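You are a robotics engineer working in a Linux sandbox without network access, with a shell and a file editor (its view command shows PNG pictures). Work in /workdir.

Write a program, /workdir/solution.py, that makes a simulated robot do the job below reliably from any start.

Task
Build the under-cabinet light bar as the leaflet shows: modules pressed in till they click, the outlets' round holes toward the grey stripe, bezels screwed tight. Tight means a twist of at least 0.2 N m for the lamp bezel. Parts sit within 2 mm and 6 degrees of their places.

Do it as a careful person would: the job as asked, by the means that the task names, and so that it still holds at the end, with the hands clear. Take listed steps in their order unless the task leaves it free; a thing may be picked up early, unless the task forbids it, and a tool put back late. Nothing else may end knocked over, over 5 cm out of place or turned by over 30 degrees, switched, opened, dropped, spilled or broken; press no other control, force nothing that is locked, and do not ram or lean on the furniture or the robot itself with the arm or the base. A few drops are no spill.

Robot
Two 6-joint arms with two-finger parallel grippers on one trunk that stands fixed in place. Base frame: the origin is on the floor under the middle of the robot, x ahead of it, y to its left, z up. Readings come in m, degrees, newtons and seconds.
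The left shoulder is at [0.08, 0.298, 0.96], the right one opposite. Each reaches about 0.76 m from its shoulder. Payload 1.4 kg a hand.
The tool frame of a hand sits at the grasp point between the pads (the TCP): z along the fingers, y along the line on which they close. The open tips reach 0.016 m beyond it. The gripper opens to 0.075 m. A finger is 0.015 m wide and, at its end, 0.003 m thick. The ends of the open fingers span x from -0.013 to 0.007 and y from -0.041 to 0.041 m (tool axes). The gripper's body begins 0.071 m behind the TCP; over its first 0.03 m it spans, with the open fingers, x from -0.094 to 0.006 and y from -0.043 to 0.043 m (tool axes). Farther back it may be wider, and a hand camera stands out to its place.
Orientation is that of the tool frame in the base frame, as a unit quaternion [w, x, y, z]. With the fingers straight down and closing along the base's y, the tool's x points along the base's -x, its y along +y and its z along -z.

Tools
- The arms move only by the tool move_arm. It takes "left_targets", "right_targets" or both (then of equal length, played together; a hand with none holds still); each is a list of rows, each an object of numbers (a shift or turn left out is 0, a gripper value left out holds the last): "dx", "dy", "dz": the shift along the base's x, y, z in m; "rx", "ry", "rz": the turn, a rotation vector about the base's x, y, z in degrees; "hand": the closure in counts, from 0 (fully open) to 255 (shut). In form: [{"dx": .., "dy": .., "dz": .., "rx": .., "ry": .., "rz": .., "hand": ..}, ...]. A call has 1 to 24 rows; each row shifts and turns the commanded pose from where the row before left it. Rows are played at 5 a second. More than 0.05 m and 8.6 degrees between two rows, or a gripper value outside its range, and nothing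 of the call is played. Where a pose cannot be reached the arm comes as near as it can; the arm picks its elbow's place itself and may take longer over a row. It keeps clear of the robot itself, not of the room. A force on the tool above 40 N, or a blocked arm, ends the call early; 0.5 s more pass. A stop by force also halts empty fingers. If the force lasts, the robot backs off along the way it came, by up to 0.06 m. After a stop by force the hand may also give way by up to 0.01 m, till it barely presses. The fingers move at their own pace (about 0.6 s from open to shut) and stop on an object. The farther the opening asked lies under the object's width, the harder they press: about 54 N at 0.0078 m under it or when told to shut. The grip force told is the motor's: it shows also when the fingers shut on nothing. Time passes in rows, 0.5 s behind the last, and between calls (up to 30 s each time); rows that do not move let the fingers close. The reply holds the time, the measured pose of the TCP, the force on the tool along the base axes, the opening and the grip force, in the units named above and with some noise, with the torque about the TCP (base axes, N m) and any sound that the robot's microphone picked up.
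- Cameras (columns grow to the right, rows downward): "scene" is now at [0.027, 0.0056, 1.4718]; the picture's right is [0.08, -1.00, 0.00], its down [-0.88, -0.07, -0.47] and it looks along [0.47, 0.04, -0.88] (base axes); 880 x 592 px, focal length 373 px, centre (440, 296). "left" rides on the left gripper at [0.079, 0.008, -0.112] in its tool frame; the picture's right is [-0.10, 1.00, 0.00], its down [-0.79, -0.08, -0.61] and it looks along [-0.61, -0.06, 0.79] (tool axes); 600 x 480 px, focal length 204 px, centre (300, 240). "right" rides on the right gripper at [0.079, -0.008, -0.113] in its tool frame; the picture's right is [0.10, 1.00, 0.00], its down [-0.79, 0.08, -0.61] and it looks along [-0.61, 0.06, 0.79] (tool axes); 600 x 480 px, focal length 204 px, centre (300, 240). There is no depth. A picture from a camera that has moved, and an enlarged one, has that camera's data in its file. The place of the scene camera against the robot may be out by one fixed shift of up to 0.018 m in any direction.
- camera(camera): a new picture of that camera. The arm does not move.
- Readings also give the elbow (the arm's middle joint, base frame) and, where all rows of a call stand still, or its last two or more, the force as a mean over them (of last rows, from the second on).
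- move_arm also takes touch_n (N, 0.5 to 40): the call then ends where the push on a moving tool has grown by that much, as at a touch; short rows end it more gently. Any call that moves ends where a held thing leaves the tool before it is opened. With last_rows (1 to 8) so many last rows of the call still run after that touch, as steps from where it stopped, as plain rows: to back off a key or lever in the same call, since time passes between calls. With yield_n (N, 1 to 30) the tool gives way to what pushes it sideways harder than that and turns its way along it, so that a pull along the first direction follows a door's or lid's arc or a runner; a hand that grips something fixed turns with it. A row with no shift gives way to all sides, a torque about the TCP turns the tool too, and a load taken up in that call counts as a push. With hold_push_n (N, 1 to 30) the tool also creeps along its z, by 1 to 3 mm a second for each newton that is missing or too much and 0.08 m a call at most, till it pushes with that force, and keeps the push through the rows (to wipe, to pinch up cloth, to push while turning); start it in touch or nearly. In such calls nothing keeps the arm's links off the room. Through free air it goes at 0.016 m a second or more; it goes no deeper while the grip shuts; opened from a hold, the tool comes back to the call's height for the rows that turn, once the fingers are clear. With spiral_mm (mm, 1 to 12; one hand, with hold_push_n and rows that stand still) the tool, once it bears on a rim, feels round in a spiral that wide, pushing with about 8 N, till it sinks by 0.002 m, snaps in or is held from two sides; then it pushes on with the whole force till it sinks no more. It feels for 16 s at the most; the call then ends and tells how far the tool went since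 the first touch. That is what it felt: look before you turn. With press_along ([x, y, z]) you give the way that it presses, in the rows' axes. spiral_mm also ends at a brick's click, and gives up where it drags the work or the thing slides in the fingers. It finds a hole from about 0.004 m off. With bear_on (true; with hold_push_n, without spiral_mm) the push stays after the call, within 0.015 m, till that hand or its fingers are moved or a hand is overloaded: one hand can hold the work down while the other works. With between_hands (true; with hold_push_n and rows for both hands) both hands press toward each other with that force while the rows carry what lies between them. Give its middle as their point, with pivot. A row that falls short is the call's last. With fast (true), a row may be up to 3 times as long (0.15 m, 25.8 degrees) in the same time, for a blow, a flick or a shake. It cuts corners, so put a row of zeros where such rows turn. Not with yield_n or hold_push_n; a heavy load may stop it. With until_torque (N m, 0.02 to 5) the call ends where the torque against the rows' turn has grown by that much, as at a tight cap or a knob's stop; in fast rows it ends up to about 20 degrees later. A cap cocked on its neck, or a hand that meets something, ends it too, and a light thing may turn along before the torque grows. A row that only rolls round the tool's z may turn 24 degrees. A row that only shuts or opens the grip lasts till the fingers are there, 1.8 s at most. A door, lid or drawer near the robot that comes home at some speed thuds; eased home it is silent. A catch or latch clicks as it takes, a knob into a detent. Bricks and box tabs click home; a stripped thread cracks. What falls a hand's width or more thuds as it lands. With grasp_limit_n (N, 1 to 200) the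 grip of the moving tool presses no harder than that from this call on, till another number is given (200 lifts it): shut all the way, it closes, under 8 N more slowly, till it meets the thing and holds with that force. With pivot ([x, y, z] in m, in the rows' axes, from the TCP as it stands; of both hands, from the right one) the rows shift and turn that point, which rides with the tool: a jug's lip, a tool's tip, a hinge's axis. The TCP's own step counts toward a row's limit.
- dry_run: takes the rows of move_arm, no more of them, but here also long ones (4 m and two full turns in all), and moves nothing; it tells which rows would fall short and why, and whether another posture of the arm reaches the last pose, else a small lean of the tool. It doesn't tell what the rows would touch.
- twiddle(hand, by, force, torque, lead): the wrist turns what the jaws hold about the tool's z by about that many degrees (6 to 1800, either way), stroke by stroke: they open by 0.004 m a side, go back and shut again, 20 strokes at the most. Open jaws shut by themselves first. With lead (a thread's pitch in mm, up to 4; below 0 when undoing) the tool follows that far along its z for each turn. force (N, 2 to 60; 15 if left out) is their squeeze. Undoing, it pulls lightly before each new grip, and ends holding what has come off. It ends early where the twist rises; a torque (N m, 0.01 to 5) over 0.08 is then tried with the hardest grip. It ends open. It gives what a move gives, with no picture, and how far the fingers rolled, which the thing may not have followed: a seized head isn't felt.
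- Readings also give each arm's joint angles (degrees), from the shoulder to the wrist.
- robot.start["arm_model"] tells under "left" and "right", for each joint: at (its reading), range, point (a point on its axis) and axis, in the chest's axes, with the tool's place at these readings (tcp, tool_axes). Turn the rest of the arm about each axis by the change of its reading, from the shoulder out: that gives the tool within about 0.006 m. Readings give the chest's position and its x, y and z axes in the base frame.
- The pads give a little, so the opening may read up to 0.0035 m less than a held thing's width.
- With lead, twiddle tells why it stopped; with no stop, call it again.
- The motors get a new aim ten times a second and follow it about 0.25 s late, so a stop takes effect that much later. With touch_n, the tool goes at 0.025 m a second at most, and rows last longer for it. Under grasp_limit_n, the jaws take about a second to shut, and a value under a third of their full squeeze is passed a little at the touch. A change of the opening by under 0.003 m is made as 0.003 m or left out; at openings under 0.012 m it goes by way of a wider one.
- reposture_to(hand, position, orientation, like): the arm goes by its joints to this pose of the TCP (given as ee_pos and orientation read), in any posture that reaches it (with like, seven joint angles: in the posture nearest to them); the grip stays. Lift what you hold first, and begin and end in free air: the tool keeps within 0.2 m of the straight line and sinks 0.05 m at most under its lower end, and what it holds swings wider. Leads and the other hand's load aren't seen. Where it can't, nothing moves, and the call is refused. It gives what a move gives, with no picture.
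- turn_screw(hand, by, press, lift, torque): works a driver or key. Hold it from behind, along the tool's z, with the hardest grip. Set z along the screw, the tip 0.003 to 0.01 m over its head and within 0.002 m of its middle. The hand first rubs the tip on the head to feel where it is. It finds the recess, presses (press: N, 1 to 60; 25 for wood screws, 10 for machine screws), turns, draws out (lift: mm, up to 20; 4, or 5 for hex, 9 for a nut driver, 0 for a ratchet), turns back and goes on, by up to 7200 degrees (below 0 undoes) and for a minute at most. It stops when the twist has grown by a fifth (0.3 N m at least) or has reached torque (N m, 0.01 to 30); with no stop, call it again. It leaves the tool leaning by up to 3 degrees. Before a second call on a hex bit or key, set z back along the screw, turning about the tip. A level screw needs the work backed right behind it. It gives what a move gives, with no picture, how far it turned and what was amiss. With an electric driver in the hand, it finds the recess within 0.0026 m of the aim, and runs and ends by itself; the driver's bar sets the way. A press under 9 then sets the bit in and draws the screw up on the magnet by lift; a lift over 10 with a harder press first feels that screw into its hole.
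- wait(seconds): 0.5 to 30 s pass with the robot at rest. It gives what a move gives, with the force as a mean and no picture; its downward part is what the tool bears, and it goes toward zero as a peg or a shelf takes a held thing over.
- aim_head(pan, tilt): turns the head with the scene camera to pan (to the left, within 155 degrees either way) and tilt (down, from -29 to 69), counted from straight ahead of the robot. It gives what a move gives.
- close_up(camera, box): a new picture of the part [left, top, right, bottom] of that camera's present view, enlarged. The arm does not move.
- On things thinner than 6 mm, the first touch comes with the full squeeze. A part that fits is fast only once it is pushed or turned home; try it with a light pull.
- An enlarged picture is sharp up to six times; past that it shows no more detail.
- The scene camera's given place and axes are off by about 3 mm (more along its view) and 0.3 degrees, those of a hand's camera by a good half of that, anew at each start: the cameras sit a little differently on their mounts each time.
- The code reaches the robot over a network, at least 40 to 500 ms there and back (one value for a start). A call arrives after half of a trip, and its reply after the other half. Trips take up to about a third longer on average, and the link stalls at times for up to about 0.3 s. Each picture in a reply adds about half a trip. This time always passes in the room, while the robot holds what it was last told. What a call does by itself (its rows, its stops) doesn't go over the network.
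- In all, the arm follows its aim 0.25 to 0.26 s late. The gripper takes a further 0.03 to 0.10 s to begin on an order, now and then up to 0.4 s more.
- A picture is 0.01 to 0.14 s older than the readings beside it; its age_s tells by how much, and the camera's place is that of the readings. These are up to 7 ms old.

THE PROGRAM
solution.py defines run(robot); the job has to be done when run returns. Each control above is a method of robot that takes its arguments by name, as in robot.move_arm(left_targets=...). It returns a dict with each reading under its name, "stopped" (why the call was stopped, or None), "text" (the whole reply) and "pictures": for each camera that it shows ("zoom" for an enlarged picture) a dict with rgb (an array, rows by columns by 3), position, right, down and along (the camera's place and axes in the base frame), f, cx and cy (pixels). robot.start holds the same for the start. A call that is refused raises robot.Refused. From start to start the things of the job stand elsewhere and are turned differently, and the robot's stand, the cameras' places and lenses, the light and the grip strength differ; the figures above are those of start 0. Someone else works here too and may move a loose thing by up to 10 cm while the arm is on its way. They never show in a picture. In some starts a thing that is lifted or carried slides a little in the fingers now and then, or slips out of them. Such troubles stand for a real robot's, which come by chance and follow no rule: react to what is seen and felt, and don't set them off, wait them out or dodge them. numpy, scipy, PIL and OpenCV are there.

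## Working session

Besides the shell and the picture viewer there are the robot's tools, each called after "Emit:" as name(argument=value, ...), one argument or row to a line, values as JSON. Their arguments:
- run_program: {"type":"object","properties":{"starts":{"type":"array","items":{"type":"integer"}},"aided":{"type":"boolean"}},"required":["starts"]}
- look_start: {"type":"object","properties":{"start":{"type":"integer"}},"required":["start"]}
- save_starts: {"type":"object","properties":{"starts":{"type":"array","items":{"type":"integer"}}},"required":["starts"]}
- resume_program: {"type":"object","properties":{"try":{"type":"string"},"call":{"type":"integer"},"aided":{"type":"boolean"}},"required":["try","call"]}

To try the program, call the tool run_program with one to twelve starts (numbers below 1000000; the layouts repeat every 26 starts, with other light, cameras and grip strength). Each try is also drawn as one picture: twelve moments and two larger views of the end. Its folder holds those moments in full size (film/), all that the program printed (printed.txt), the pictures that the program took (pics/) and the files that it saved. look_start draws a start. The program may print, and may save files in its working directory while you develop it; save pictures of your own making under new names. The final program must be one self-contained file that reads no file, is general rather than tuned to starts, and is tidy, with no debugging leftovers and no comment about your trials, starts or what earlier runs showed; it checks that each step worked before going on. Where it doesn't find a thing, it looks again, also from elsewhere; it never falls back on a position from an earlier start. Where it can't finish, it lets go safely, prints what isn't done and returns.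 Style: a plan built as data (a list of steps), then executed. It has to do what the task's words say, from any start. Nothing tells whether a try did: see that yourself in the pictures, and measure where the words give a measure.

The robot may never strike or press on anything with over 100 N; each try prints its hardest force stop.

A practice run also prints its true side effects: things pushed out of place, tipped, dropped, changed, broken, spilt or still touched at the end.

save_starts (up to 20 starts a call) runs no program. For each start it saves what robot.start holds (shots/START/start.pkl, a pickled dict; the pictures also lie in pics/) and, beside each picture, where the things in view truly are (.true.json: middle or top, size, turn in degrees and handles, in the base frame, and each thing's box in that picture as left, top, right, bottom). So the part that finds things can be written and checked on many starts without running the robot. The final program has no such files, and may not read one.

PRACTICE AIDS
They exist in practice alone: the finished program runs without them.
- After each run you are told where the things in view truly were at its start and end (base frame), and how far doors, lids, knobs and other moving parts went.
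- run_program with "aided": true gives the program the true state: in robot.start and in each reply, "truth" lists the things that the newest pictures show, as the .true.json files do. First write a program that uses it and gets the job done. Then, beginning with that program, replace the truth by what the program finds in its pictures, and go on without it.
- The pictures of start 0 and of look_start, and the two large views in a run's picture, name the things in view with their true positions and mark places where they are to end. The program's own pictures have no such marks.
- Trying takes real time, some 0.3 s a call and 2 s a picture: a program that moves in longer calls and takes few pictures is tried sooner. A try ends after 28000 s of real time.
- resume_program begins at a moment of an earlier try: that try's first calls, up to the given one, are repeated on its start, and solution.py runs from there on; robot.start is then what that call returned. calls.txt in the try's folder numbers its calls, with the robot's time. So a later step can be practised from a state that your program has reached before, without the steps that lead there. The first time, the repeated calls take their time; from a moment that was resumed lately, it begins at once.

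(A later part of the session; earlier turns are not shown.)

```bash
cd /workdir && cat src/a_*.py src/b_*.py
```

```text
"""Builds the under-cabinet light bar with two arms and three cameras."""
import collections
import copy
import functools
import itertools
import math
import re

import cv2
import numpy as np
from scipy import ndimage
from scipy.spatial import ConvexHull
from scipy.spatial.transform import Rotation

MM = 0.001
DEG = math.pi / 180
TABLE_Z = 0.74
BAR_Z = 0.773
SIDES = ("left", "right")


# ---------------------------------------------------------------- poses

def turn(axis, angle):
    """Rotation by an angle in degrees about x (0), y (1) or z (2)."""
    c, s = math.cos(angle * DEG), math.sin(angle * DEG)
    if axis == 0:
        return np.array([[1, 0, 0], [0, c, -s], [0, s, c]])
    if axis == 1:
        return np.array([[c, 0, s], [0, 1, 0], [-s, 0, c]])
    return np.array([[c, -s, 0], [s, c, 0], [0, 0, 1]])


def rot(vector):
    x, y, z = vector
    angle = math.sqrt(x * x + y * y + z * z) + 1e-30
    k = np.array([[0, -z, y], [z, 0, -x], [-y, x, 0]]) / angle
    return np.eye(3) + math.sin(angle) * k + (1 - math.cos(angle)) * k @ k


def rotvec(matrix):
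    v = 0.5 * np.array([matrix[2, 1] - matrix[1, 2], matrix[0, 2] - matrix[2, 0], matrix[1, 0] - matrix[0, 1]])
    sine, cosine = math.sqrt(v @ v), (np.trace(matrix) - 1) / 2
    if cosine < -0.9:
        return Rotation.from_matrix(matrix).as_rotvec()
    return v * math.atan2(sine, cosine) / (sine + 1e-30)


def frame(position=(0, 0, 0), rotation=None):
    pose = np.eye(4)
    pose[:3, 3] = position
    if rotation is not None:
        pose[:3, :3] = rotation
    return pose


def upright(x, y, z, yaw=0.0):
    return frame((x, y, z), turn(2, yaw))


def inverse(pose):
    return frame(-pose[:3, :3].T @ pose[:3, 3], pose[:3, :3].T)


def shifted(pose, shift):
    return frame(pose[:3, 3] + shift, pose[:3, :3])


def raised(pose, height):
    return shifted(pose, (0, 0, height))


def apply(pose, points):
    return np.asarray(points) @ pose[:3, :3].T + pose[:3, 3]


def yaw_of(pose):
    return math.atan2(pose[1, 0] - pose[0, 1], pose[0, 0] + pose[1, 1]) / DEG


def heading_of(direction):
    return math.atan2(direction[1], direction[0]) / DEG


def lean_of(pose):
    return math.acos(min(1.0, max(-1.0, pose[2, 2]))) / DEG


def wrap(angle, period=360):
    return (angle + period / 2) % period - period / 2


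def apart(a, b):
    """Distance and angle between two poses."""
    return norm(b[:3, 3] - a[:3, 3]), norm(rotvec(b[:3, :3] @ a[:3, :3].T)) / DEG


def norm(vector):
    return float(np.linalg.norm(vector))


def unit(vectors):
    return vectors / (np.linalg.norm(vectors, axis=-1, keepdims=True) + 1e-12)


def attitude(heading, tilt, bank=0.0):
    """Fingers down, leaning toward the heading by tilt; bank lifts one end of the closing line."""
    return turn(2, heading) @ turn(0, bank) @ turn(1, -tilt) @ np.diag([-1.0, 1.0, -1.0])


# ---------------------------------------------------------------- kinematics

ARM_BASE = {"left": np.array([0.06, 0.3, 0.96]), "right": np.array([0.06, -0.3, 0.96])}
SHOULDER, UPPER_ARM, FOREARM, WRIST = 0.02, 0.264, 0.2522, 0.074
HAND = np.array([0.044, 0.0, 0.1663])
JOINT_LOW = np.array([-120, -80, 0, -72, -86, -116])
JOINT_HIGH = np.array([120, 114, 155, 99, 86, 116])


def forward(side, q):
    """Tool pose for swing, shoulder, elbow, wrist pitch, wrist yaw and roll in degrees."""
    a, b, c = q[1] * DEG, (q[1] + q[2]) * DEG, (q[1] + q[2] + q[3]) * DEG
    out = SHOULDER + UPPER_ARM * math.sin(a) + FOREARM * math.sin(b) + WRIST * math.sin(c)
    up = UPPER_ARM * math.cos(a) + FOREARM * math.cos(b) + WRIST * math.cos(c)
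    swing = turn(2, q[0])
    rotation = swing @ turn(1, c / DEG) @ turn(0, q[4]) @ turn(2, q[5])
    return frame(ARM_BASE[side] + swing @ (out, 0, up) + rotation @ HAND, rotation)


def solve(side, rotations, positions, bend=0.0):
    """Joint angles and spare reach for one or many tool poses; the elbow keeps at least this bend."""
    w = positions - rotations @ HAND - ARM_BASE[side]
    swing = np.arctan2(w[..., 1], w[..., 0])
    cs, sn = np.cos(swing)[..., None], np.sin(swing)[..., None]
    ahead = cs * rotations[..., 0, :] + sn * rotations[..., 1, :]
    across = cs * rotations[..., 1, :] - sn * rotations[..., 0, :]
    pitch = np.arctan2(ahead[..., 2], rotations[..., 2, 2]) % (2 * np.pi)
    out = np.hypot(w[..., 0], w[..., 1]) - SHOULDER - WRIST * np.sin(pitch)
    up = w[..., 2] - WRIST * np.cos(pitch)
    span = np.hypot(out, up)
    cosine = (span ** 2 - UPPER_ARM ** 2 - FOREARM ** 2) / (2 * UPPER_ARM * FOREARM)
    elbow = np.arccos(np.clip(cosine, -1, math.cos(bend * DEG)))
    shoulder = np.arctan2(out, up) - np.arctan2(FOREARM * np.sin(elbow), UPPER_ARM + FOREARM * np.cos(elbow))
    q = np.stack([swing, shoulder, elbow, pitch - shoulder - elbow, np.arcsin(np.clip(-across[..., 2], -1, 1)),
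                  np.arctan2(across[..., 0], across[..., 1])], -1)
    return q / DEG, UPPER_ARM + FOREARM - span


def joints(side, pose, bend=0.0):
    return solve(side, pose[:3, :3], pose[:3, 3], bend)[0]


def outward(side, pose):
    """The level direction from an arm's base to a place."""
    return unit((pose[:3, 3] - ARM_BASE[side]) * (1, 1, 0))


def jacobian(side, q, point):
    """Shift of a point of the tool (m) and the tool's turn, for a radian of each joint."""
    pose = forward(side, q)
    columns = []
    for nudge in 0.01 * np.eye(6):
        moved = forward(side, q + nudge)
        columns.append(np.r_[apply(moved, point) - apply(pose, point), rotvec(moved[:3, :3] @ pose[:3, :3].T)])
    return np.array(columns).T / (0.01 * DEG)
# ---------------------------------------------------------------- shapes (given in mm)

class Shape:
    """Edges for matching against pictures and convex solids for hiding them.

    The origin is the middle of the underside. Polarity +1 means brighter on the left of an
    edge's direction as seen from the camera, -1 darker, 0 not known.
    """

    def __init__(self):
        self.samples = np.zeros((0, 12))
        self.cones = []
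        self.solids = []
        self.openings = []
        self.hulls = []

    def _add(self, points, tangents, polarity, out=(0, 0, 0), fillet=0.0, weight=1.0):
        block = np.zeros((len(points), 12))
        block[:, :3], block[:, 3:6], block[:, 6:9] = points * MM, tangents, out
        block[:, 9:] = polarity, fillet * MM, weight
        self.samples = np.vstack([self.samples, block])

    def line(self, a, b, polarity=0, step=1.5, trim=1.0, **more):
        a, b = np.array(a, float), np.array(b, float)
        length = norm(b - a)
        along = np.linspace(trim, length - trim, max(2, int(length / step)))
        self._add(a + along[:, None] * unit(b - a), unit(b - a), polarity, **more)

    def rectangle(self, x, y, z, half_x, half_y, polarity=0, rise=1, **more):
        corners = [(x - half_x, y - half_y, z), (x + half_x, y - half_y, z),
                   (x + half_x, y + half_y, z), (x - half_x, y + half_y, z)]
        for k, side in enumerate([(0, -1), (1, 0), (0, 1), (-1, 0)]):
            self.line(corners[k], corners[(k + 1) % 4], polarity, out=unit(np.array([*side, rise])), **more)

    def circle(self, radius, z, polarity=0, y=0.0, rise=1, **more):
        angles = np.linspace(0, 2 * np.pi, int(radius * 3.5) + 8, endpoint=False)
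        radial = np.c_[np.cos(angles), np.sin(angles), 0 * angles]
        self._add(radial * radius + (0, y, z), np.cross((0, 0, 1), radial), polarity,
                  out=unit(radial + (0, 0, rise)), **more)

    def solid(self, corners):
        corners = np.array(corners, float) * MM
        self.solids.append(np.unique(ConvexHull(corners).equations.round(7), axis=0))
        self.hulls.append(corners)

    def joined(self, other, place, marked=False):
        """This shape with another one fixed to it, whose edges count only if they are marked."""
        whole, own, added = Shape(), self.samples, other.samples[marked & (other.samples[:, 11] >= 1)][::2]
        if other.cones:
            own = own[other.depth(apply(inverse(place), own[:, :3])) < -1.2 * MM]
        added[:, :3], added[:, 11] = apply(place, added[:, :3]), 1
        added[:, 3:9] = (added[:, 3:9].reshape(-1, 2, 3) @ place[:3, :3].T).reshape(-1, 6)
        whole.samples = np.vstack([own, added])
        whole.solids, whole.hulls = list(self.solids), list(self.hulls)
        for corners in other.hulls:
            whole.solid(apply(place, corners) / MM)
        whole.samples = whole.samples[whole.depth(whole.samples[:, :3]) < 1.2 * MM]
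        return whole

    def depth(self, points):
        """How deep points lie within the solids; below 0 outside."""
        return np.max([-(points @ planes[:, :3].T + planes[:, 3]).max(-1) for planes in self.solids], 0)

    def box(self, x, y, z):
        self.solid(list(itertools.product(x, y, z)))

    def block(self, half_x, half_y, low, high, fillet=0.0, top=1.0, bottom=1.0):
        """A box with its edges; top and bottom weigh the level ones."""
        self.box((-half_x, half_x), (-half_y, half_y), (low, high))
        trim = 1.0 + fillet
        if top:
            self.rectangle(0, 0, high, half_x, half_y, fillet=fillet, trim=trim, weight=top)
        if bottom:
            self.rectangle(0, 0, low, half_x, half_y, rise=-1, fillet=fillet, trim=trim, weight=bottom)
        for i, j in itertools.product((-1, 1), repeat=2):
            self.line((i * half_x, j * half_y, low), (i * half_x, j * half_y, high),
                      out=unit(np.array([i, j, 0])), fillet=fillet, trim=trim)

    def cone(self, low_radius, low, high_radius, high, y=0.0, outline=True):
        angles = np.arange(24) * np.pi / 12
        self.solid([(r * math.cos(a), y + r * math.sin(a), z)
                    for r, z in ((low_radius, low), (high_radius, high)) for a in angles])
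        if outline:
            self.cones.append(np.array([low_radius, low, high_radius, high]) * MM)

    def edges(self, eye):
        """Points, directions, polarities and weights of the edges that show from a point."""
        s = self.samples
        points, tangents, out, fillet = s[:, :3], s[:, 3:6], s[:, 6:9], s[:, 10:11]
        grazing = unit(np.cross(tangents, points - eye))
        facing = (grazing * out).sum(1, keepdims=True)
        outline = abs(facing) > math.sqrt(0.5)
        points = points + fillet * (np.where(outline, grazing * np.sign(facing), out) - math.sqrt(2) * out)
        found = [np.c_[points, tangents, s[:, 9], s[:, 11] * np.where(outline | (fillet < 1 * MM), 1, 0.15)[:, 0]]]
        for low_radius, low, high_radius, high in self.cones:
            slope = (high_radius - low_radius) / (high - low)
            cosine = (low_radius + slope * (eye[2] - low)) / (math.hypot(eye[0], eye[1]) + 1e-9)
            for sign in (-1, 1) if abs(cosine) < 0.95 else ():
                angle = math.atan2(eye[1], eye[0]) + sign * math.acos(cosine)
                radial = np.array([math.cos(angle), math.sin(angle), 0])
                a, b = radial * low_radius + (0, 0, low), radial * high_radius + (0, 0, high)
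                steps = np.linspace(0.12, 0.88, max(2, int((high - low) / (1.5 * MM))))[:, None]
                found.append(np.c_[a + steps * (b - a), 0 * steps + unit(b - a), 0 * steps, 0 * steps + 1])
        found = np.vstack(found)
        points = found[:, :3]
        within, shut_in = np.zeros((2, len(points)), bool)
        for radius, z in np.reshape(self.openings, (-1, 2)) * MM:
            below = (np.hypot(points[:, 0], points[:, 1]) < radius + 1e-4) & (points[:, 2] < z - 1e-4)
            way_out = points + (eye - points) * (z - points[:, 2:]) / np.maximum(eye[2] - points[:, 2:], 1e-6)
            within |= below
            shut_in |= below & (np.hypot(way_out[:, 0], way_out[:, 1]) > radius - 0.5 * MM)
        return found[~np.where(within, shut_in, self.hides(points, eye, -0.75 * MM))]

    def hides(self, points, eye, margin):
        hidden = np.zeros(len(points), bool)
        for planes in self.solids:
            height = points @ planes[:, :3].T + planes[:, 3] - margin
            climb = (eye - points) @ planes[:, :3].T
            cross = -height / np.where(abs(climb) < 1e-12, 1e-12, climb)
            enter = np.where(climb <= -1e-12, cross, 0).max(1).clip(0)
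            hidden |= enter < np.where(climb > -1e-12, cross, 1).min(1).clip(None, 1)
        return hidden


SOCKETS = (172, 0, -172)
POCKETS = (110, 62, -62, -110)
BAR_END = 215


def bar_shape():
    """The housing; its origin is the middle of its top."""
    shape = Shape()
    shape.box((-40, 40), (-BAR_END, BAR_END), (-32, 0))
    shape.rectangle(0, 0, 0, 40, BAR_END, 1, step=2.5)
    for y in POCKETS:
        shape.rectangle(0, y, 0, 17.5, 14.5, -1)
    for y in SOCKETS:
        shape.circle(20, 5.8, -1, y=y)
        shape.cone(24, 0, 23.5, 5.8, y=y, outline=False)
    return shape


def module_shape(kind):
    shape = Shape()
    shape.block(17.2, 14.2, 1.4, 21.2, top=0)
    shape.block(21.05, 17.5, 21.2, 32.05, fillet=1.5)
    if kind == "switch":
        shape.box((-13, 13), (-8.9, 8.9), (32, 35))
        shape.rectangle(0, 0, 35, 13, 8.9, weight=0.3)
    if kind == "usb":
        for x in (-6.8, 6.8):
            shape.rectangle(x, 0, 32.05, 2.4, 6.85, weight=0.2)
    return shape


def cover_shape():
    """The slot opens toward -y."""
    shape = Shape()
    shape.block(40.05, 7.75, 0.2, 29.9, fillet=0.65, bottom=0)
    shape.line((-40, 7.75, 0.2), (40, 7.75, 0.2))
    for x in (-1, 1):
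        shape.line((40 * x, -7.75, 0.2), (40 * x, 7.75, 0.2))
        shape.line((40 * x, -7.75, 0.2), (12.75 * x, -7.75, 0.2))
    shape.samples[abs(shape.samples[:, 4]) > 0.5, 11] = 3
    return shape


def lamp_shape():
    shape = Shape()
    shape.cone(19.4, 0, 19.4, 15.6)
    shape.cone(8.5, 15.6, 7.2, 20.6)
    shape.circle(19.4, 15.6)
    shape.circle(19.4, 0.5, weight=0.5)
    shape.circle(19.4, 11.6, weight=0.3)
    shape.circle(19.4, 8.35, weight=0.3)
    shape.circle(8.5, 15.6, weight=0.3)
    shape.circle(7.2, 20.6, weight=0.5)
    return shape


def reflector_shape():
    shape = Shape()
    shape.cone(19.25, 0, 19.25, 10.9)
    shape.circle(19.25, 10.9)
    shape.circle(19.25, 0.8, weight=0.3)
    shape.circle(16.3, 10.9)
    shape.circle(16.3, 6.4, weight=0.7)
    shape.circle(9.1, 3.4)
    shape.circle(9.1, 0.8, weight=0.5)
    shape.openings = [(16.3, 10.9), (9.1, 3.4)]
    return shape


def lens_shape():
    shape = Shape()
    shape.cone(19.3, 4, 19.3, 10.05)
    shape.circle(19.3, 10.05)
    shape.circle(19.3, 4)
    return shape


def bezel_shape():
    shape = Shape()
    shape.cone(28, 0, 28.7, 30)
    shape.cone(28.5, 30, 28, 37.3, outline=False)
    shape.circle(26.3, 39)
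    shape.circle(15.8, 39, -1)
    shape.circle(28, 0.1, weight=0.5)
    return shape


def stacks_shape():
    """The space to keep out of, round the loosely stacked lamp parts."""
    shape = Shape()
    for y in SOCKETS:
        shape.cone(38, 0, 38, 48, y=y)
    return shape


def leaflet_shape():
    """A board that leans back from its foot."""
    shape = Shape()
    shape.line((0, -207, 0), (0, 207, 0))
    for y in (-207, 207):
        shape.line((0, y, 0), (38, y, 60), step=1)
    for x in range(0, 160, 4):
        shape.box((x - 2, 200), (-209, 209), (0, 1.65 * x + 9))
    return shape


def hand_shape(gap):
    """Fingers and gripper body in the tool frame."""
    shape = Shape()
    half = gap / MM / 2
    for side in (-1, 1):
        tip = [(x, side * (half + y), 15.5) for x in (-6, 7.2) for y in (0.3, 2.8)]
        knee = [(x, side * (half + y), -12) for x in (-26, 7.6) for y in (0.3, 8)]
        root = [(x, side * (half + y), -60) for x in (-60, 8.5) for y in (2, 29)]
        shape.solid(tip + knee)
        shape.solid(knee + root)
    shape.box((-94, 9), (-70, 70), (-101, -68))
    return shape


BAR, STACKS, LEAFLET = bar_shape(), stacks_shape(), leaflet_shape()
SHAPES = {"outlet": module_shape("outlet"), "usb": module_shape("usb"), "switch": module_shape("switch"),
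          "cover": cover_shape(), "lamp": lamp_shape(), "reflector": reflector_shape(), "lens": lens_shape(),
          "bezel": bezel_shape()}
MODULES = ("outlet", "usb", "switch")
ROUND = ("lamp", "reflector", "lens", "bezel")
LOOSE = ("reflector", "lens")
MARKED = ("cover", "usb", "switch", "bezel")


def height_of(kind):
    return max(hull[:, 2].max() for hull in SHAPES[kind].hulls)


def assembled(steps):
    """The housing with these steps' parts in their seats."""
    shape = BAR
    for step in steps:
        shape = shape.joined(SHAPES[step.kind], step.seat, step.kind in MARKED)
    return shape
```

```bash
cd /workdir && cat src/c_*.py src/d_*.py
```

```text
# ---------------------------------------------------------------- pictures

View = collections.namedtuple("View", "camera hand")


class Picture:
    """One camera picture with the camera's place as the robot reads it."""

    def __init__(self, camera, data):
        self.camera = camera
        self.rgb = np.asarray(data["rgb"])
        self.f, self.centre = float(data["f"]), np.array([data["cx"], data["cy"]], float)
        u, _, vt = np.linalg.svd(np.array([data["right"], data["down"], data["along"]], float).T)
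        self.read = frame(data["position"], u @ vt)
        self.image = cv2.GaussianBlur(self.rgb.astype(np.float32), (0, 0), 0.8)
        self.size = np.array(self.rgb.shape[1::-1])
        self.hand = None
        self._field = None

    def project(self, points):
        return self.centre + self.f * points[..., :2] / np.maximum(points[..., 2:], 1e-3)

    def inside(self, points, border=3):
        uv = self.project(points)
        return (points[..., 2] > 0.03) & ((uv > border) & (uv < self.size - border)).all(-1)

    def sample(self, uv, image=None):
        maps = (uv - 0.5).astype(np.float32).reshape(-1, uv.shape[-2], 2)
        values = cv2.remap(self.image if image is None else image, maps, None, cv2.INTER_LINEAR,
                           borderMode=cv2.BORDER_REPLICATE)
        return values.reshape(*uv.shape[:-1], -1)

    def normals(self, points, tangents):
        along = unit(self.project(points + 1e-4 * tangents) - self.project(points))
        return np.c_[along[:, 1], -along[:, 0]]

    def field(self):
        """Edge direction (as a doubled angle) and brightness slope, both scaled to at most one."""
        if self._field is None:
            self._field = edge_field(self.image)
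        return self._field

    def trace(self, points, normals, polarity, reach):
        """Pixel offsets along the normals to the likeliest edges, and those edges' strength."""
        steps = np.arange(-math.ceil(reach) - 2, math.ceil(reach) + 2.1, 0.5)
        lines = self.project(points)[:, None] + steps[:, None] * normals[:, None]
        across = normals[:, None, ::-1] * (1, -1)
        profile = sum(self.sample(lines + k * across) for k in (-1.2, 0, 1.2)) / 3
        slope = profile[:, 3:] - profile[:, :-3]
        size = np.sqrt((slope ** 2).mean(2))
        size = np.where(slope.sum(2) * polarity[:, None] < 0, 0.1 * size, size)
        steps = steps[:-3] + 0.75
        strength = size / (size + 3 + 0.03 * profile[:, 1:-2].mean(2))
        peak = (size[:, 1:-1] >= size[:, :-2]) & (size[:, 1:-1] > size[:, 2:])
        score = peak * (strength ** 2 * size ** 0.25 * np.exp(-0.5 * (steps / reach) ** 2))[:, 1:-1]
        rows, best = np.arange(len(points)), score.argmax(1) + 1
        a, b, c = size[rows, best - 1], size[rows, best], size[rows, best + 1]
        offset = steps[best] + 0.25 * np.clip((a - c) / np.minimum(a - 2 * b + c, -1e-6), -1, 1)
        brighter = slope[rows, best].mean(1) / (profile[rows, best + 1].mean(1) + 10)
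        return offset + 0.45 * np.tanh(2 * brighter), strength[rows, best] * peak[rows, best - 1]


def edge_field(image, blur=1.0):
    image = cv2.GaussianBlur(image, (0, 0), 0.7)
    gx, gy = cv2.Sobel(image, cv2.CV_32F, 1, 0) / 8, cv2.Sobel(image, cv2.CV_32F, 0, 1) / 8
    xx, yy, xy = (gx * gx).mean(2), (gy * gy).mean(2), (gx * gy).mean(2)
    power = xx + yy + (1.5 + 0.02 * image.mean(2)) ** 2
    field = np.dstack([(xx - yy) / power, 2 * xy / power, gx.mean(2) / np.sqrt(power), gy.mean(2) / np.sqrt(power)])
    return cv2.GaussianBlur(field, (0, 0), blur)


def edge_code(normals, polarity):
    """What edge_field holds on an ideal edge."""
    x, y, signed = normals[:, 0], normals[:, 1], abs(polarity)
    return np.c_[(x * x - y * y) * (1 - signed), 2 * x * y * (1 - signed), x * polarity, y * polarity]


def visible_edges(picture, shape, pose, blockers=()):
    """A shape's edges in camera axes; pose and the blockers' poses are in camera axes too."""
    edges = shape.edges(inverse(pose)[:3, 3])
    edges[:, :3], edges[:, 3:6] = apply(pose, edges[:, :3]), edges[:, 3:6] @ pose[:3, :3].T
    edges = edges[picture.inside(edges[:, :3])]
    for other, place, margin in blockers:
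        back = inverse(place)
        edges = edges[~other.hides(apply(back, edges[:, :3]), back[:3, 3], margin)]
    return edges


def shift_scores(picture, edges, shifts):
    """How well the edges lie on the picture's edges after each of the shifts (camera axes)."""
    edges = edges[::max(1, len(edges) // 150)]
    code = edge_code(picture.normals(edges[:, :3], edges[:, 3:6]), edges[:, 6]) * edges[:, 7:]
    points = edges[None, :, :3] + shifts[:, None]
    values = picture.sample(picture.project(points), picture.field()) * picture.inside(points)[..., None]
    return np.einsum("snk,nk->s", values, code) / edges[:, 7].sum()


def peaks(scores, count, width=3):
    """Indices of the highest local maxima of an array."""
    found = np.argwhere(scores == ndimage.maximum_filter(scores, width, mode="nearest"))
    return found[np.argsort(-scores[tuple(found.T)])[:count]]
# ---------------------------------------------------------------- where things truly are

ARM_STATE = {"left": 0, "right": 21}
SCENE_STATE, BAR_STATE, PART_STATE = slice(42, 48), slice(48, 51), slice(51, 57)
BACKLASH = 0.13
JOINT_SCATTER = 0.17
REACHES = ((2, 1.2, 0.7, 0.5), (6, 4, 3, 2, 1.2, 0.7, 0.5))


def twist(values):
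    return frame(values[:3] * MM, rot(values[3:] * DEG))


def fading(side):
    return slice(ARM_STATE[side] + 15, ARM_STATE[side] + 21)


class Tracker:
    """A Kalman filter over the arms' errors, the cameras' mounts, the bar and one part (mm, degrees).

    Each arm has six joint offsets, three sags, six mount errors and six offsets that fade as it moves.
    """

    def __init__(self):
        self.mounts = {}
        self.shape, self.holder, self.nominal = None, None, np.eye(4)
        self.built = BAR
        self.reset()

    def reset(self):
        arm_mean = np.r_[np.zeros(6), 0.4, 0.15, 2.0, np.zeros(12)]
        arm_spread = np.r_[[2.0] * 6, 0.4, 0.4, 1.5, [1.8] * 3, [0.17] * 3, [JOINT_SCATTER] * 6]
        self.state = np.r_[arm_mean, arm_mean, np.zeros(15)]
        self.cov = np.diag(np.r_[arm_spread, arm_spread, [10] * 3, [0.3] * 3, 30, 30, 5, np.zeros(6)] ** 2)

    def offsets(self, side, q, lag, state=None):
        own = (self.state if state is None else state)[ARM_STATE[side]:]
        a, b, c = np.sin(np.cumsum(q[1:4]) * DEG)
        wrist = 0.12 * c
        elbow = wrist + 0.48 * b
        sag = np.r_[0, own[6:9] * (elbow + 0.77 * a, elbow, wrist), 0, 0]
        return own[:6] + sag + own[15:21] - BACKLASH * lag

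    def tool(self, side, q, lag, state=None):
        return forward(side, q + self.offsets(side, q, lag, state))

    def camera(self, picture, state=None):
        state = self.state if state is None else state
        if picture.hand is None:
            return picture.read @ twist(state[SCENE_STATE])
        side, (q, lag, _) = picture.camera, picture.hand
        return self.tool(side, q, lag, state) @ self.mount(side, state)

    def mount(self, side, state):
        return self.mounts[side] @ twist(state[ARM_STATE[side] + 9:ARM_STATE[side] + 15])

    def bar(self, state=None):
        x, y, yaw = (self.state if state is None else state)[BAR_STATE]
        return upright(x * MM, y * MM, BAR_Z, yaw)

    def part(self, state=None):
        """The followed part's pose: in the frame of the hand or the bar that holds it, else in the base frame."""
        return self.nominal @ twist((self.state if state is None else state)[PART_STATE])

    def follow(self, shape, pose, spread, holder=None):
        self.shape, self.holder, self.nominal = shape, holder, pose
        self.state[PART_STATE] = 0
        self.cov[PART_STATE], self.cov[:, PART_STATE] = 0, 0
        self.loosen(PART_STATE, spread)

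    def twin(self):
        other = copy.copy(self)
        other.state, other.cov = self.state.copy(), self.cov.copy()
        return other

    def place_bar(self, pose, spread):
        self.state[BAR_STATE] = *pose[:2, 3] / MM, yaw_of(pose)
        self.cov[BAR_STATE], self.cov[:, BAR_STATE] = 0, 0
        self.loosen(BAR_STATE, spread)

    def forget(self):
        self.follow(None, np.eye(4), np.zeros(6))

    def loosen(self, where, spread):
        self.cov[where, where] += np.diag(np.array(spread, float) ** 2)

    def arm_moved(self, side, travel):
        keep = np.ones(len(self.state))
        where = fading(side)
        keep[where] = np.exp(-(travel + min(3, 10 * travel.max())) / 20)
        self.state *= keep
        self.cov *= np.outer(keep, keep)
        self.loosen(where, JOINT_SCATTER * np.sqrt(1 - keep[where] ** 2))

    def seen(self, picture, what, state=None):
        """Pose of the bar, the part or the hand in the camera's axes."""
        state = self.state if state is None else state
        if what == "hand":
            return inverse(self.mount(picture.camera, state))
        if what == "part" and self.holder in SIDES:
            return inverse(self.mount(self.holder, state)) @ self.part(state)
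        pose = inverse(self.camera(picture, state))
        if what == "bar" or self.holder == "bar":
            pose = pose @ self.bar(state)
        return pose if what == "bar" else pose @ self.part(state)

    def _slopes(self, picture, what):
        """How the pose in the camera's axes twists with each entry of the state."""
        back = inverse(self.seen(picture, what))
        slopes = np.zeros((6, len(self.state)))
        start = ARM_STATE.get(picture.camera)
        own = np.r_[SCENE_STATE] if start is None else np.arange(start, start + 21)
        for k in np.r_[own, BAR_STATE, PART_STATE]:
            state = self.state.copy()
            state[k] += 0.01
            change = self.seen(picture, what, state) @ back
            slopes[:, k] = np.r_[change[:3, 3], rotvec(change[:3, :3])] / 0.01
        return slopes

    def edges(self, picture, what):
        bar, blockers = self.seen(picture, "bar"), []
        if picture.hand is not None:
            blockers.append((hand_shape(picture.hand[2]), self.seen(picture, "hand"), 1.2 * MM))
        if what == "part":
            blockers.append((self.built, bar, -0.5 * MM))
            return visible_edges(picture, self.shape, self.seen(picture, "part"), blockers)
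        if self.shape is not None and self.holder in (None, "bar", picture.camera):
            blockers.append((self.shape, self.seen(picture, "part"), 1.5 * MM))
        return visible_edges(picture, self.built, bar, blockers)

    def _guesses(self, picture, what, span, rolls, count):
        """States for the best of a grid of shifts across the view, and of rolls about it."""
        edges = self.edges(picture, what)
        if len(edges) < 12:
            return []
        ray = unit(np.median(edges[:, :3], axis=0))
        middle = ray * np.median(np.linalg.norm(edges[:, :3], axis=1))
        a = unit(np.cross(ray, (0, 1, 0)))
        b = np.cross(ray, a)
        steps = np.linspace(-span, span, 2 * min(25, int(span * picture.f / middle[2] / 1.5) + 1) + 1)
        shifts = (steps[:, None, None] * a + steps[:, None] * b).reshape(-1, 3)
        scores = []
        for roll in rolls:
            rolled, spin = edges.copy(), rot(ray * roll * DEG)
            rolled[:, :3], rolled[:, 3:6] = edges[:, :3] @ spin.T, edges[:, 3:6] @ spin.T
            scores.append(shift_scores(picture, rolled, shifts).reshape(len(steps), -1))
        rows = [np.r_[a, np.cross(middle, a)], np.r_[b, np.cross(middle, b)], np.r_[0, 0, 0, ray]]
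        used = 3 if len(rolls) > 1 else 2
        slopes = np.array(rows[:used]) @ self._slopes(picture, what)
        noise = np.diag(np.array([0.1 * MM, 0.1 * MM, 0.5 * DEG])[:used] ** 2)
        gain = self.cov @ slopes.T @ np.linalg.inv(slopes @ self.cov @ slopes.T + noise)
        return [self.state + gain @ np.array([steps[i], steps[j], rolls[k] * DEG])[:used]
                for k, i, j in peaks(np.array(scores), count)]

    def _measure(self, picture, what, reach, slopes):
        edges = self.edges(picture, what)
        if len(edges) < 12:
            return None
        points = edges[:, :3]
        normals = picture.normals(points, edges[:, 3:6])
        scale = picture.f / points[:, 2]
        reach = max(1.2, reach * MM * float(np.median(scale)))
        offset, strength = picture.trace(points, normals, edges[:, 6], reach)
        push = np.c_[normals, -(normals * points[:, :2]).sum(1) / points[:, 2]] * scale[:, None]
        noise = np.hypot(0.3, 0.1 * MM * scale)
        return (np.c_[push, np.cross(points, push)] @ slopes, offset, strength, edges[:, 7], noise, reach)

    def _refine(self, pictures, what, start, reaches):
        """Draws the state onto the pictures' edges. Returns the covariance and the share of edges found."""
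        slopes, identity = None, np.eye(len(start))
        for reach in reaches:
            if slopes is None or reach > 1.5:
                slopes = [self._slopes(picture, what) for picture in pictures]
            found = [self._measure(picture, what, reach, slope) for picture, slope in zip(pictures, slopes)]
            found = [measured for measured in found if measured]
            step = np.zeros(len(start))
            for _ in range(4):
                normal, pull = 0 * identity, 0 * step
                for rows, offset, strength, weight, noise, pixels in found:
                    miss = (offset - rows @ step) / np.maximum(1.5 * noise, 0.4 * pixels)
                    weights = weight * strength ** 2 / (1 + miss ** 2) ** 2 / noise ** 2 / (1 + weight.sum() / 60)
                    normal += rows.T @ (rows * weights[:, None])
                    pull += rows.T @ (weights * offset)
                cov = np.linalg.solve(identity + self.cov @ normal, self.cov)
                step = start - self.state + cov @ (pull - normal @ (start - self.state))
            self.state = self.state + step
        hits = sum(weight @ ((abs(offset - rows @ step) < 2.2 * noise) & (strength > 0.35))
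                   for rows, offset, strength, weight, noise, _ in found)
        return (cov + cov.T) / 2, hits / (8 + sum(measured[3].sum() for measured in found))

    def _best_fit(self, pictures, what, span, rolls):
        start = self.state
        guesses = self._guesses(pictures[0], what, span * MM, rolls, 3) if span else []
        best = (0.0, start, self.cov)
        order = REACHES[::-1] if what == "bar" and len(rolls) > 1 else REACHES
        for reaches, guess in itertools.product(order, guesses[:1] + [start] + guesses[1:]):
            if best[0] > (0.75 if reaches is order[0] else 0.65):
                break
            self.state = guess
            cov, share = self._refine(pictures, what, start, reaches)
            if share > best[0]:
                best = (share, self.state, cov)
        return best

    def fit(self, pictures, what, span=0, rolls=(0,), least=0.5):
        """Fits the bar or the part, first sought up to span (mm) from where it is expected.

        Returns the share of its edges that were found; under the least share nothing is changed.
        """
        share, state, cov = self.twin()._best_fit(pictures, what, span, rolls)
        if 0 < share < least and pictures[0].hand is not None:
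            looser = self.twin()
            looser.loosen(fading(pictures[0].camera), [2 * JOINT_SCATTER] * 6)
            share, state, cov = looser._best_fit(pictures, what, span, rolls)
        if share >= least:
            self.state, self.cov = state, cov
        return share
```

```bash
cd /workdir && cat src/e_*.py src/f_*.py
```

```text
# ---------------------------------------------------------------- arms

FRICTION = np.array([0.36, 1.4, 0.7, 0.68, 0.66, 0.58])
STIFFNESS = np.array([80, 80, 80, 10, 10, 10]) * DEG
PARK_JOINTS = {"left": np.array([55.0, 10, 90, 75, 0, 0]), "right": np.array([-55.0, 10, 90, 75, 0, 0])}
LEAST_BEND = 18.0
OPEN = 75 * MM
DOWN = np.array([0, 0, -1.0])


class Trouble(Exception):
    """Something didn't go as it should."""


def read_pose(reply, side):
    w, x, y, z = reply[side + "_orientation"]
    return frame(reply[side + "_ee_pos"], Rotation.from_quat([x, y, z, w]).as_matrix())


def counts(gap):
    return float(np.clip(255 * (1 - gap / OPEN), 0, 255))


class Arm:
    """Moves one arm to true poses, leading each joint by its friction."""

    def __init__(self, robot, tracker, side):
        self.robot, self.tracker, self.side = robot, tracker, side
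        self.q = joints(side, read_pose(robot.start, side))
        self.aim, self.lag = self.q.copy(), np.zeros(6)
        self.friction = FRICTION.copy()
        self.doubt = np.array([np.diag([0.5, (0.3 * friction) ** 2]) for friction in FRICTION])
        self.reply, self.gap, self.clicks = robot.start, robot.start[side + "_finger_gap"], 0
        model, eye = robot.start["arm_model"][side], Picture(side, robot.start["pictures"][side])
        chest = frame(robot.start["chest position"], np.array(robot.start["chest axes"]).T)
        u, _, vt = np.linalg.svd(np.array(model["tool_axes"]).T)
        tracker.mounts[side] = inverse(chest @ frame(model["tcp"], u @ vt)) @ eye.read

    def pose(self):
        return self.tracker.tool(self.side, self.q, self.lag)

    def view(self):
        """A stand-in for a picture taken now, to tell where things would show."""
        return View(self.side, (self.q, self.lag, self.gap))

    def wanted(self, pose):
        """The joint readings at which the tool truly has this pose."""
        true = joints(self.side, pose, LEAST_BEND)
        return true - self.tracker.offsets(self.side, true, self.lag)

    def note(self, reply):
        q = joints(self.side, read_pose(reply, self.side))
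        self.tracker.arm_moved(self.side, np.maximum(abs(q - self.q) - 0.1, 0))
        self.q, self.reply, self.gap = q, reply, reply[self.side + "_finger_gap"]
        self.clicks += bool(re.search(r"heard:.*(snap|click)", reply["text"]))
        if reply["stopped"]:
            self.restart()

    def restart(self):
        """After a stop the robot aims at where the tool is."""
        self.aim = self.q.copy()
        self.doubt[:, 0, 0] += 2

    def line(self, pose, start=None, step=25 * MM):
        """Joint readings along a straight way."""
        start = self.pose() if start is None else start
        shift, spin = pose[:3, 3] - start[:3, 3], rotvec(pose[:3, :3] @ start[:3, :3].T)
        n = max(1, math.ceil(norm(shift) / step), math.ceil(norm(spin) / (5 * DEG)))
        return [self.wanted(frame(start[:3, 3] + shift * k / n, rot(spin * k / n) @ start[:3, :3]))
                for k in range(1, n + 1)]

    def sweep(self, goal, start=None, pace=1.0):
        """Joint readings along a way on which all joints turn evenly."""
        start = self.q if start is None else start
        n = 1
        while True:
            path = [start + (goal - start) * k / n for k in range(n + 1)]
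            longest = max(self._steps(a, b) for a, b in zip(path, path[1:])) / pace
            if longest <= 1:
                return path[1:]
            n = math.ceil(n * longest)

    def _steps(self, a, b):
        distance, angle = apart(forward(self.side, a), forward(self.side, b))
        return max(distance / 0.045, angle / 8)

    def strain(self, q, point, force):
        """How far the soft joints' aim must lie beyond them for a point of the tool to push so."""
        return jacobian(self.side, q, point)[:3].T @ force / STIFFNESS

    def rows(self, path, point=(0, 0, 0), force=(0, 0, 0)):
        """Rows for a way of joint readings; the commanded pose is taken to follow them."""
        rows, last = [], self.q
        for q in path:
            moving = np.clip(abs(q - last) / 0.15, 0, 1)
            self.lag = self.lag + moving * (np.sign(q - last) - self.lag)
            rows += self.rows_to(q + self.lag * self.friction + (self.strain(q, point, force) if any(force) else 0))
            last = q
        return rows

    def rows_to(self, aim):
        rows = []
        for q in self.sweep(aim, self.aim):
            a, b = forward(self.side, self.aim), forward(self.side, q)
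            values = np.r_[b[:3, 3] - a[:3, 3], rotvec(b[:3, :3] @ a[:3, :3].T) / DEG]
            rows.append(dict(zip(("dx", "dy", "dz", "rx", "ry", "rz"), map(float, values))))
            self.aim = q.copy()
        return rows

    def play(self, rows, may_stop=False, **options):
        """Plays rows and tells whether all of them ran."""
        for first in range(0, len(rows), 24):
            self.note(self.robot.move_arm(**{self.side + "_targets": rows[first:first + 24]}, **options))
            if self.reply["stopped"] and may_stop:
                return False
            if self.reply["stopped"]:
                raise Trouble(f"the {self.side} arm was stopped: {self.reply['stopped']}")
        return True

    def follow(self, path, rest=3):
        """Goes a way through free air."""
        start = self.q
        before = (self.q, self.aim, self.lag)  #D
        self.play(self.rows(path) + [{}] * rest)
        moves(self, before, path, rest)  #D
        if rest > 1:
            self.learn(start, path[-1])

    def learn(self, start, goal):
        """Where the joints came to rest tells of their true aim and their friction."""
        error = self.q - goal
        if apart(forward(self.side, self.q), forward(self.side, goal))[0] > 0.03:
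            self.restart()
            raise Trouble(f"the {self.side} arm didn't get where it was sent")
        self.doubt[:, 0, 0] += 0.02 + np.minimum(abs(self.q - start) / 120, 0.4)
        self.doubt[:, 1, 1] += (0.03 * FRICTION) ** 2
        sliding = ((self.q - start) * self.lag > 0.3) | (error * self.lag < -0.15)
        for k in np.flatnonzero(sliding & (abs(self.lag) > 0.9)):
            slope = np.array([1, -self.lag[k]])
            gain = self.doubt[k] @ slope / (slope @ self.doubt[k] @ slope + 0.1)
            self.doubt[k] -= np.outer(gain, slope @ self.doubt[k])
            self.aim[k], self.friction[k] = (self.aim[k], self.friction[k]) + gain * np.clip(error[k], -2, 2)
        self.friction = np.clip(self.friction, 0.3 * FRICTION, 2 * FRICTION)

    def go(self, pose, step=25 * MM, rest=3):
        self.follow(self.line(pose, step=step), rest)

    def rise(self, height, step=10 * MM):
        self.go(raised(self.pose(), height), step, rest=2)

    def bear(self, keys, point, rest=1, **options):
        """Goes through pairs of a pose and the force with which a point of the tool is to push there."""
        rows = []
        self.lag[1] = 1
        for pose, force in keys:
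            q = self.wanted(pose)
            rows += self.rows_to(q + self.lag * self.friction * (1, 1, 1, 0, 0, 0) + self.strain(q, point, force))
        return self.play(rows + [{}] * rest, **options)

    def firm_push(self, pose, point, force):
        """The straightest push with this downward force that the soft joints can give, if there is one."""
        q, away = self.wanted(pose), outward(self.side, pose)
        for slant in np.arange(0, 0.46, 0.05):
            push = force * (DOWN + slant * away)
            distance, angle = apart(forward(self.side, q), forward(self.side, q + self.strain(q, point, push)))
            if distance < 0.122 and angle < 18:
                return push
        return None

    def relax(self):
        """Stops pushing, and stays."""
        self.play(self.rows_to(self.q + np.clip(self.aim - self.q, -0.5 * self.friction, 0.5 * self.friction)) + [{}])

    def spread(self, gap):
        if abs(gap - self.gap) > 1.5 * MM:
            self.play([{"hand": counts(gap)}])

    def shut(self, force):
        self.play([{"hand": 255}, {}], grasp_limit_n=force)

    def picture(self, around=None, radius=None):
        """The hand camera's whole view, or an enlarged one round a point in the camera's axes."""
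        if around is None:
            data = self.robot.camera(camera=self.side)["pictures"][self.side]
        else:
            whole = self.robot.start["pictures"][self.side]
            size = np.array(np.shape(whole["rgb"])[1::-1])
            middle = np.array([whole["cx"], whole["cy"]]) + whole["f"] * around[:2] / around[2]
            half = size / size[1] * np.clip(whole["f"] * radius / around[2], size[1] / 12, size[1] / 2.2)
            middle = np.clip(middle, half + 0.01, size - half - 0.01)
            data = enlarge(self.robot, self.side, middle - half, middle + half)
        picture = Picture(self.side, data)
        q = joints(self.side, picture.read @ inverse(self.tracker.mounts[self.side]))
        picture.hand = (q, self.lag.copy(), self.gap)
        return picture


def enlarge(robot, camera, low, high):
    return robot.close_up(camera=camera, box=[float(v) for v in (*low, *high)])["pictures"]["zoom"]


def move_both(left, right, left_path, right_path):
    starts = left.q, right.q
    rows = [left.rows(left_path), right.rows(right_path)]
    count = max(map(len, rows)) + 3
    rows = [own + [{}] * (count - len(own)) for own in rows]
    for first in range(0, count, 24):
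        reply = left.robot.move_arm(left_targets=rows[0][first:first + 24], right_targets=rows[1][first:first + 24])
        left.note(reply)
        right.note(reply)
        if reply["stopped"]:
            raise Trouble(f"the arms were stopped: {reply['stopped']}")
    left.learn(starts[0], left_path[-1])
    right.learn(starts[1], right_path[-1])
# ---------------------------------------------------------------- the table seen from the head

AREA_X, AREA_Y = (0.16, 0.86), (-0.60, 0.60)
MAP_SCALE = 1400
OUTLINES = [("lens", 10.05, 180, ("lamp", "reflector", "lens")), ("bezel", 39, 180, ("bezel",)),
            ("outlet", 32.05, 7.5, ("outlet",)), ("cover", 29.9, 5, ("cover",))]
LEAST_MATCH = {"lamp": 0.55, "reflector": 0.38, "lens": 0.65, "bezel": 0.47, "outlet": 0.42, "cover": 0.45}
HALF_TURN = upright(0, 0, 0, 180)


class Part:
    """A loose part. An outlet's or a cover's yaw may be out by a half turn while it is not sure."""

    def __init__(self, kind, pose, facing=1.0):
        self.kind, self.pose, self.belief, self.set_downs = kind, pose, 0.0, 0
        self.weigh(facing)

    @property
    def sure(self):
        return self.belief > 0.3

    @property
    def standing(self):
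        return self.pose[2, 3] < TABLE_Z + 1.5 * MM and lean_of(self.pose) < 2

    def weigh(self, facing):
        """Adds what a picture tells of the way it faces. Tells whether the pose stays."""
        belief = self.belief + facing
        self.pose, self.belief = self.pose if belief >= 0 else self.pose @ HALF_TURN, min(abs(belief), 1.5)
        return belief >= 0


def overhead(pictures, camera_pose):
    """The head's pictures joined into one that looks straight down from the same eye."""
    eye, axes = camera_pose[:3, 3], np.array([[0.0, -1, 0], [-1, 0, 0], [0, 0, -1]])
    f, centre = MAP_SCALE * (eye[2] - TABLE_Z), MAP_SCALE * np.array([AREA_Y[1] - eye[1], AREA_X[1] - eye[0]])
    size = tuple(int(MAP_SCALE * np.ptp(span)) for span in (AREA_Y, AREA_X))
    rgb = np.zeros((size[1], size[0], 3), np.uint8)

    def lens(focal, middle):
        return np.array([[focal, 0, middle[0] - 0.5], [0, focal, middle[1] - 0.5], [0, 0, 1]])

    for picture in pictures:
        warp = lens(picture.f, picture.centre) @ camera_pose[:3, :3].T @ axes @ np.linalg.inv(lens(f, centre))
        cv2.warpPerspective(picture.rgb, warp, size, rgb, cv2.INTER_LINEAR | cv2.WARP_INVERSE_MAP,
                            cv2.BORDER_TRANSPARENT)
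    return Picture("map", {"rgb": rgb, "f": f, "cx": centre[0], "cy": centre[1], "position": eye,
                           "right": axes[:, 0], "down": axes[:, 1], "along": axes[:, 2]})


def search_outline(view, samples, height, yaws, count):
    """The best upright poses anywhere on the table for level edges at one height."""
    field = cv2.resize(cv2.GaussianBlur(view.field(), (0, 0), 1.0), None, fx=0.5, fy=0.5,
                       interpolation=cv2.INTER_AREA)
    eye = view.read[:3, 3]
    scale = view.f / (eye[2] - height) / 2
    scores = []
    for yaw in yaws:
        points, tangents = ((samples[:, k:k + 3] @ turn(2, yaw).T)[:, 1::-1] * -1 for k in (0, 3))
        pixels = np.rint(points * scale).astype(int)
        half = abs(pixels).max(0)
        template = np.zeros((2 * half[1] + 1, 2 * half[0] + 1, 4), np.float32)
        code = edge_code(np.c_[tangents[:, 1], -tangents[:, 0]], samples[:, 9]) / len(samples)
        np.add.at(template, tuple((pixels + half).T[::-1]), code)
        padded = cv2.copyMakeBorder(field, half[1], half[1], half[0], half[0], cv2.BORDER_CONSTANT)
        scores.append(cv2.matchTemplate(padded, template, cv2.TM_CCORR))
    scores = np.array(scores)
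    best = scores.max(0)
    found = []
    for row, column in peaks(best, count, 15):
        y, x = eye[1::-1] - (np.array([column, row]) + 0.5 - view.centre / 2) / scale
        found.append((best[row, column], x, y, yaws[scores[:, row, column].argmax()]))
    return found


def slide(view, edges, pose, span):
    """The pose moved along its y to where the edges (camera axes) suit the picture best."""
    steps = np.arange(-span, span + 1)[:, None] * MM * pose[:3, 1]
    return shifted(pose, steps[shift_scores(view, edges, steps @ view.read[:3, :3]).argmax()])


def find_bar(view, built, about=0.0):
    """The housing's pose, turned about so: found by its level edges, and lengthwise by those that run across."""
    level = built.samples[(abs(built.samples[:, 2]) < 7 * MM) & (built.samples[:, 9] != 0)]
    yaw = search_outline(view, level, BAR_Z, about + np.arange(-36, 37, 3), 1)[0][3]
    _, x, y, yaw = search_outline(view, level, BAR_Z, yaw + np.arange(-2, 2.1), 1)[0]
    pose = upright(x, y, BAR_Z, yaw)
    seen = inverse(view.read) @ pose
    edges = visible_edges(view, built, seen)
    return slide(view, edges[abs(edges[:, 3:6] @ seen[:3, 1]) < 0.7], pose, 0 if built is BAR else 80)


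def match_shape(view, shape, x, y, yaws, span, blockers):
    """Score and pose of the best fit of a whole upright shape near a place."""
    back = inverse(view.read)
    steps = np.arange(-span, span + 0.1) * MM
    shifts = np.array([(a, b, 0) for a in steps for b in steps])
    best = (0.0, None)
    for yaw in yaws:
        pose = upright(x, y, TABLE_Z, yaw)
        edges = visible_edges(view, shape, back @ pose, blockers)
        if len(edges) > 40:
            scores = shift_scores(view, edges, shifts @ back[:3, :3].T)
            if scores.max() > best[0]:
                best = (float(scores.max()), shifted(pose, shifts[scores.argmax()]))
    return best


def colours(picture, pose, points):
    """Colours at points (mm) of a thing whose pose is given in the camera's axes."""
    return picture.sample(picture.project(apply(pose, np.array(points, float) * MM))[None])[0]


def ring(radius, z):
    return [(radius * math.cos(a), radius * math.sin(a), z) for a in np.arange(12) * np.pi / 6]


def patch(x, y, z, count=5):
    return list(itertools.product(*(np.linspace(np.min(v), np.max(v), count if np.ptp(v) else 1) for v in (x, y, z))))


def tint(rgb, table):
    """Brightness, warmth and greenness of colours against the table's."""
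    red, green, blue = np.moveaxis(np.log(np.asarray(rgb, np.float32) + 4) - np.log(table + 4), -1, 0)
    return (red + green + blue) / 3, red - blue, green - (red + blue) / 2


def colour_fits(kind, shade):
    """Whether a thing's colours, given by shade for points on it, suit this kind."""
    def grey(points, darkest):
        light, warmth, green = np.median(shade(points), 1)
        return light > darkest and warmth < -0.2 and abs(green) < 0.12

    if kind == "bezel":
        return np.median(shade(ring(8, 39))[0]) < np.median(shade(ring(21, 39))[0]) - 0.6
    if kind == "cover":
        return grey(patch((-35, 35), (-3, 3), 30), -0.8)
    if kind == "outlet":
        return grey(patch((-17, 17), (-12, 12), 32, 2) + patch(0, (-14, 14), 32, 2), -1.2)
    z = 18 if kind == "lamp" else 12
    light, _, green = shade(patch((-9, 9), (-9, 9), z, 9))
    yellow = np.percentile(green, 92) - np.percentile(green, 10) > 0.1 and np.median(light) > 0
    even = np.ptp(np.percentile(np.r_[light, shade(ring(14, 11))[0]], (8, 92))) < 0.25 and np.median(light) > 0.1
    if kind == "lamp":
        return yellow and grey(ring(15, 15.6), -0.2)
    if kind == "lens":
        return even and not yellow and grey(ring(14, 11), 0.1)
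    return not even and not yellow and np.median(shade(ring(17.8, 10.9))[1]) < -0.1


def module_kind(shade, eye):
    """Which module it is; eye is the camera's place in the module's axes."""
    if np.median(shade(patch((-9, 9), (-6, 6), 35))[2]) < -0.12:
        return "switch"
    if abs(eye[0]) > abs(eye[1]):
        side = patch(math.copysign(21, eye[0]), (-12, 12), 26.5)
    else:
        side = patch((-15, 15), math.copysign(17.5, eye[1]), 26.5)
    light = np.median(shade(side)[0]) + np.median(shade(patch((-17, 17), (-12, 12), 32, 2))[0])
    return "outlet" if light > 0.48 else "usb"


def facing(kind, picture, pose):
    """Above 0 if an outlet's hole or a cover's slot is where its shape has it, below 0 if opposite."""
    if kind == "outlet":
        ahead, behind = (np.sort(colours(picture, pose, patch((6.5 * s, 10 * s), (-1.5, 1.5), 32)).mean(1))[12]
                         for s in (1, -1))
        return float((behind - ahead) / (max(ahead, behind) + 5))
    if kind == "cover":
        eye = unit(inverse(pose)[:3, 3] - (0, 0, 15 * MM))
        left, middle, right = (np.log(colours(picture, pose, patch(x, math.copysign(7.75, eye[1]), (3, 19))) + 6)
                               for x in ((-30, -17), (-8, 8), (17, 30)))
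        contrast = np.percentile(abs(middle - (left + right) / 2).max(1), 65)
        slot = np.clip((contrast - 0.13) * 10, -1, 1) * np.clip(abs(eye[1]) * 6 - 0.8, 0, 1)
        return float(-np.sign(eye[1]) * slot * (1 if slot > 0 else np.clip(abs(unit(eye[:2])[1]) * 4 - 2.2, 0, 1)))
    return 1.0


def yaw_by_stripe(view, bar):
    """The housing's yaw at which its x points away from the grey stripe."""
    yaw = wrap(yaw_of(bar), 180)
    seen = inverse(view.read) @ upright(*bar[:3, 3], yaw)
    side = [np.median(colours(view, seen, patch(-40, (-200, 200), z, 40))) for z in range(-22, -7)]
    return yaw if min(side) < 0.8 * np.median(side) else yaw + 180


def table_colour(view, bar):
    seen = inverse(view.read) @ frame(bar[:3, 3])
    for depth in (-60, 250):
        found = colours(view, seen, patch((-300, depth), (-BAR_END, BAR_END), -33, 20))
        if found.any(1).mean() > 0.5:
            break
    return np.median(found[found.any(1)], 0)


def find_parts(view, bar):
    """Every upright part on the table, the clearest first."""
    back, table = inverse(view.read), table_colour(view, bar)
    blockers = [(BAR, back @ bar, 1 * MM)]
    found = []
    for outline, height, step, kinds in OUTLINES:
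        samples = SHAPES[outline].samples
        top = samples[(abs(samples[:, 2] - height * MM) < 0.2 * MM) & (samples[:, 5] == 0)]
        places = search_outline(view, top, TABLE_Z + height * MM, np.arange(0, 180, step), 30)
        for (score, x, y, yaw), kind in itertools.product(places, kinds):
            if score < 0.3 or (abs(apply(inverse(bar), (x, y, 0))[:2]) < (45 * MM, (BAR_END + 16) * MM)).all():
                continue
            yaws = [0] if kind in ROUND else yaw + step * np.array([-0.35, 0, 0.35])
            score, pose = match_shape(view, SHAPES[kind], x, y, yaws, 5 if kind == "lamp" else 3, blockers)

            def shade(points):
                return np.array(tint(colours(view, back @ pose, points), table))

            if score > LEAST_MATCH[kind] and colour_fits(kind, shade):
                name = module_kind(shade, inverse(back @ pose)[:3, 3]) if kind == "outlet" else kind
                if name == "usb" and abs(facing("outlet", view, back @ pose)) > 0.5:
                    name = "outlet"
                found.append((score, Part(name, pose, facing(name, view, back @ pose))))
    parts = []
    for _, part in sorted(found, key=lambda entry: -entry[0]):
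        if all(norm(part.pose[:2, 3] - other.pose[:2, 3]) > 33 * MM for other in parts):
            parts.append(part)
    return parts


def find_clutter(view, bar, parts):
    """Heights of the coloured things that lie on the table, over the overhead picture's pixels."""
    coloured = abs(tint(cv2.GaussianBlur(view.image, (0, 0), 2), table_colour(view, bar))[2]) > 0.1
    coloured[:, ndimage.binary_dilation(coloured.mean(0) > 0.5, iterations=8)] = False
    coloured = cv2.morphologyEx(coloured.astype(np.uint8), cv2.MORPH_OPEN, np.ones((5, 5), np.uint8))
    for part in parts:
        corners = view.project(apply(inverse(view.read) @ part.pose, np.vstack(SHAPES[part.kind].hulls)))
        outline = cv2.convexHull(corners.astype(np.int32))
        cv2.fillConvexPoly(coloured, outline, 0)
        cv2.polylines(coloured, [outline], True, 0, 24)
    return coloured * np.float32(0.016)


def find_leaflet(view, bar):
    """The pose of the leaflet's foot: the nearest long straight edge behind the housing."""
    level = LEAFLET.samples[:, 2] == 0
    lines = [line for line in search_outline(view, LEAFLET.samples[level], TABLE_Z, np.arange(-6, 6.1, 0.5), 60)
             if line[1] > bar[0, 3] + 0.1]
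    _, x, y, yaw = min((line for line in lines if line[0] > 0.75 * lines[0][0]), key=lambda line: line[1],
                       default=(0, AREA_X[1], 0, 0))
    foot, sides = upright(x, y, TABLE_Z, yaw), LEAFLET.samples[~level]
    seen = inverse(view.read) @ foot
    edges = np.c_[apply(seen, sides[:, :3]), sides[:, 3:6] @ seen[:3, :3].T, sides[:, [9, 11]]]
    return slide(view, edges, foot, 200)
```

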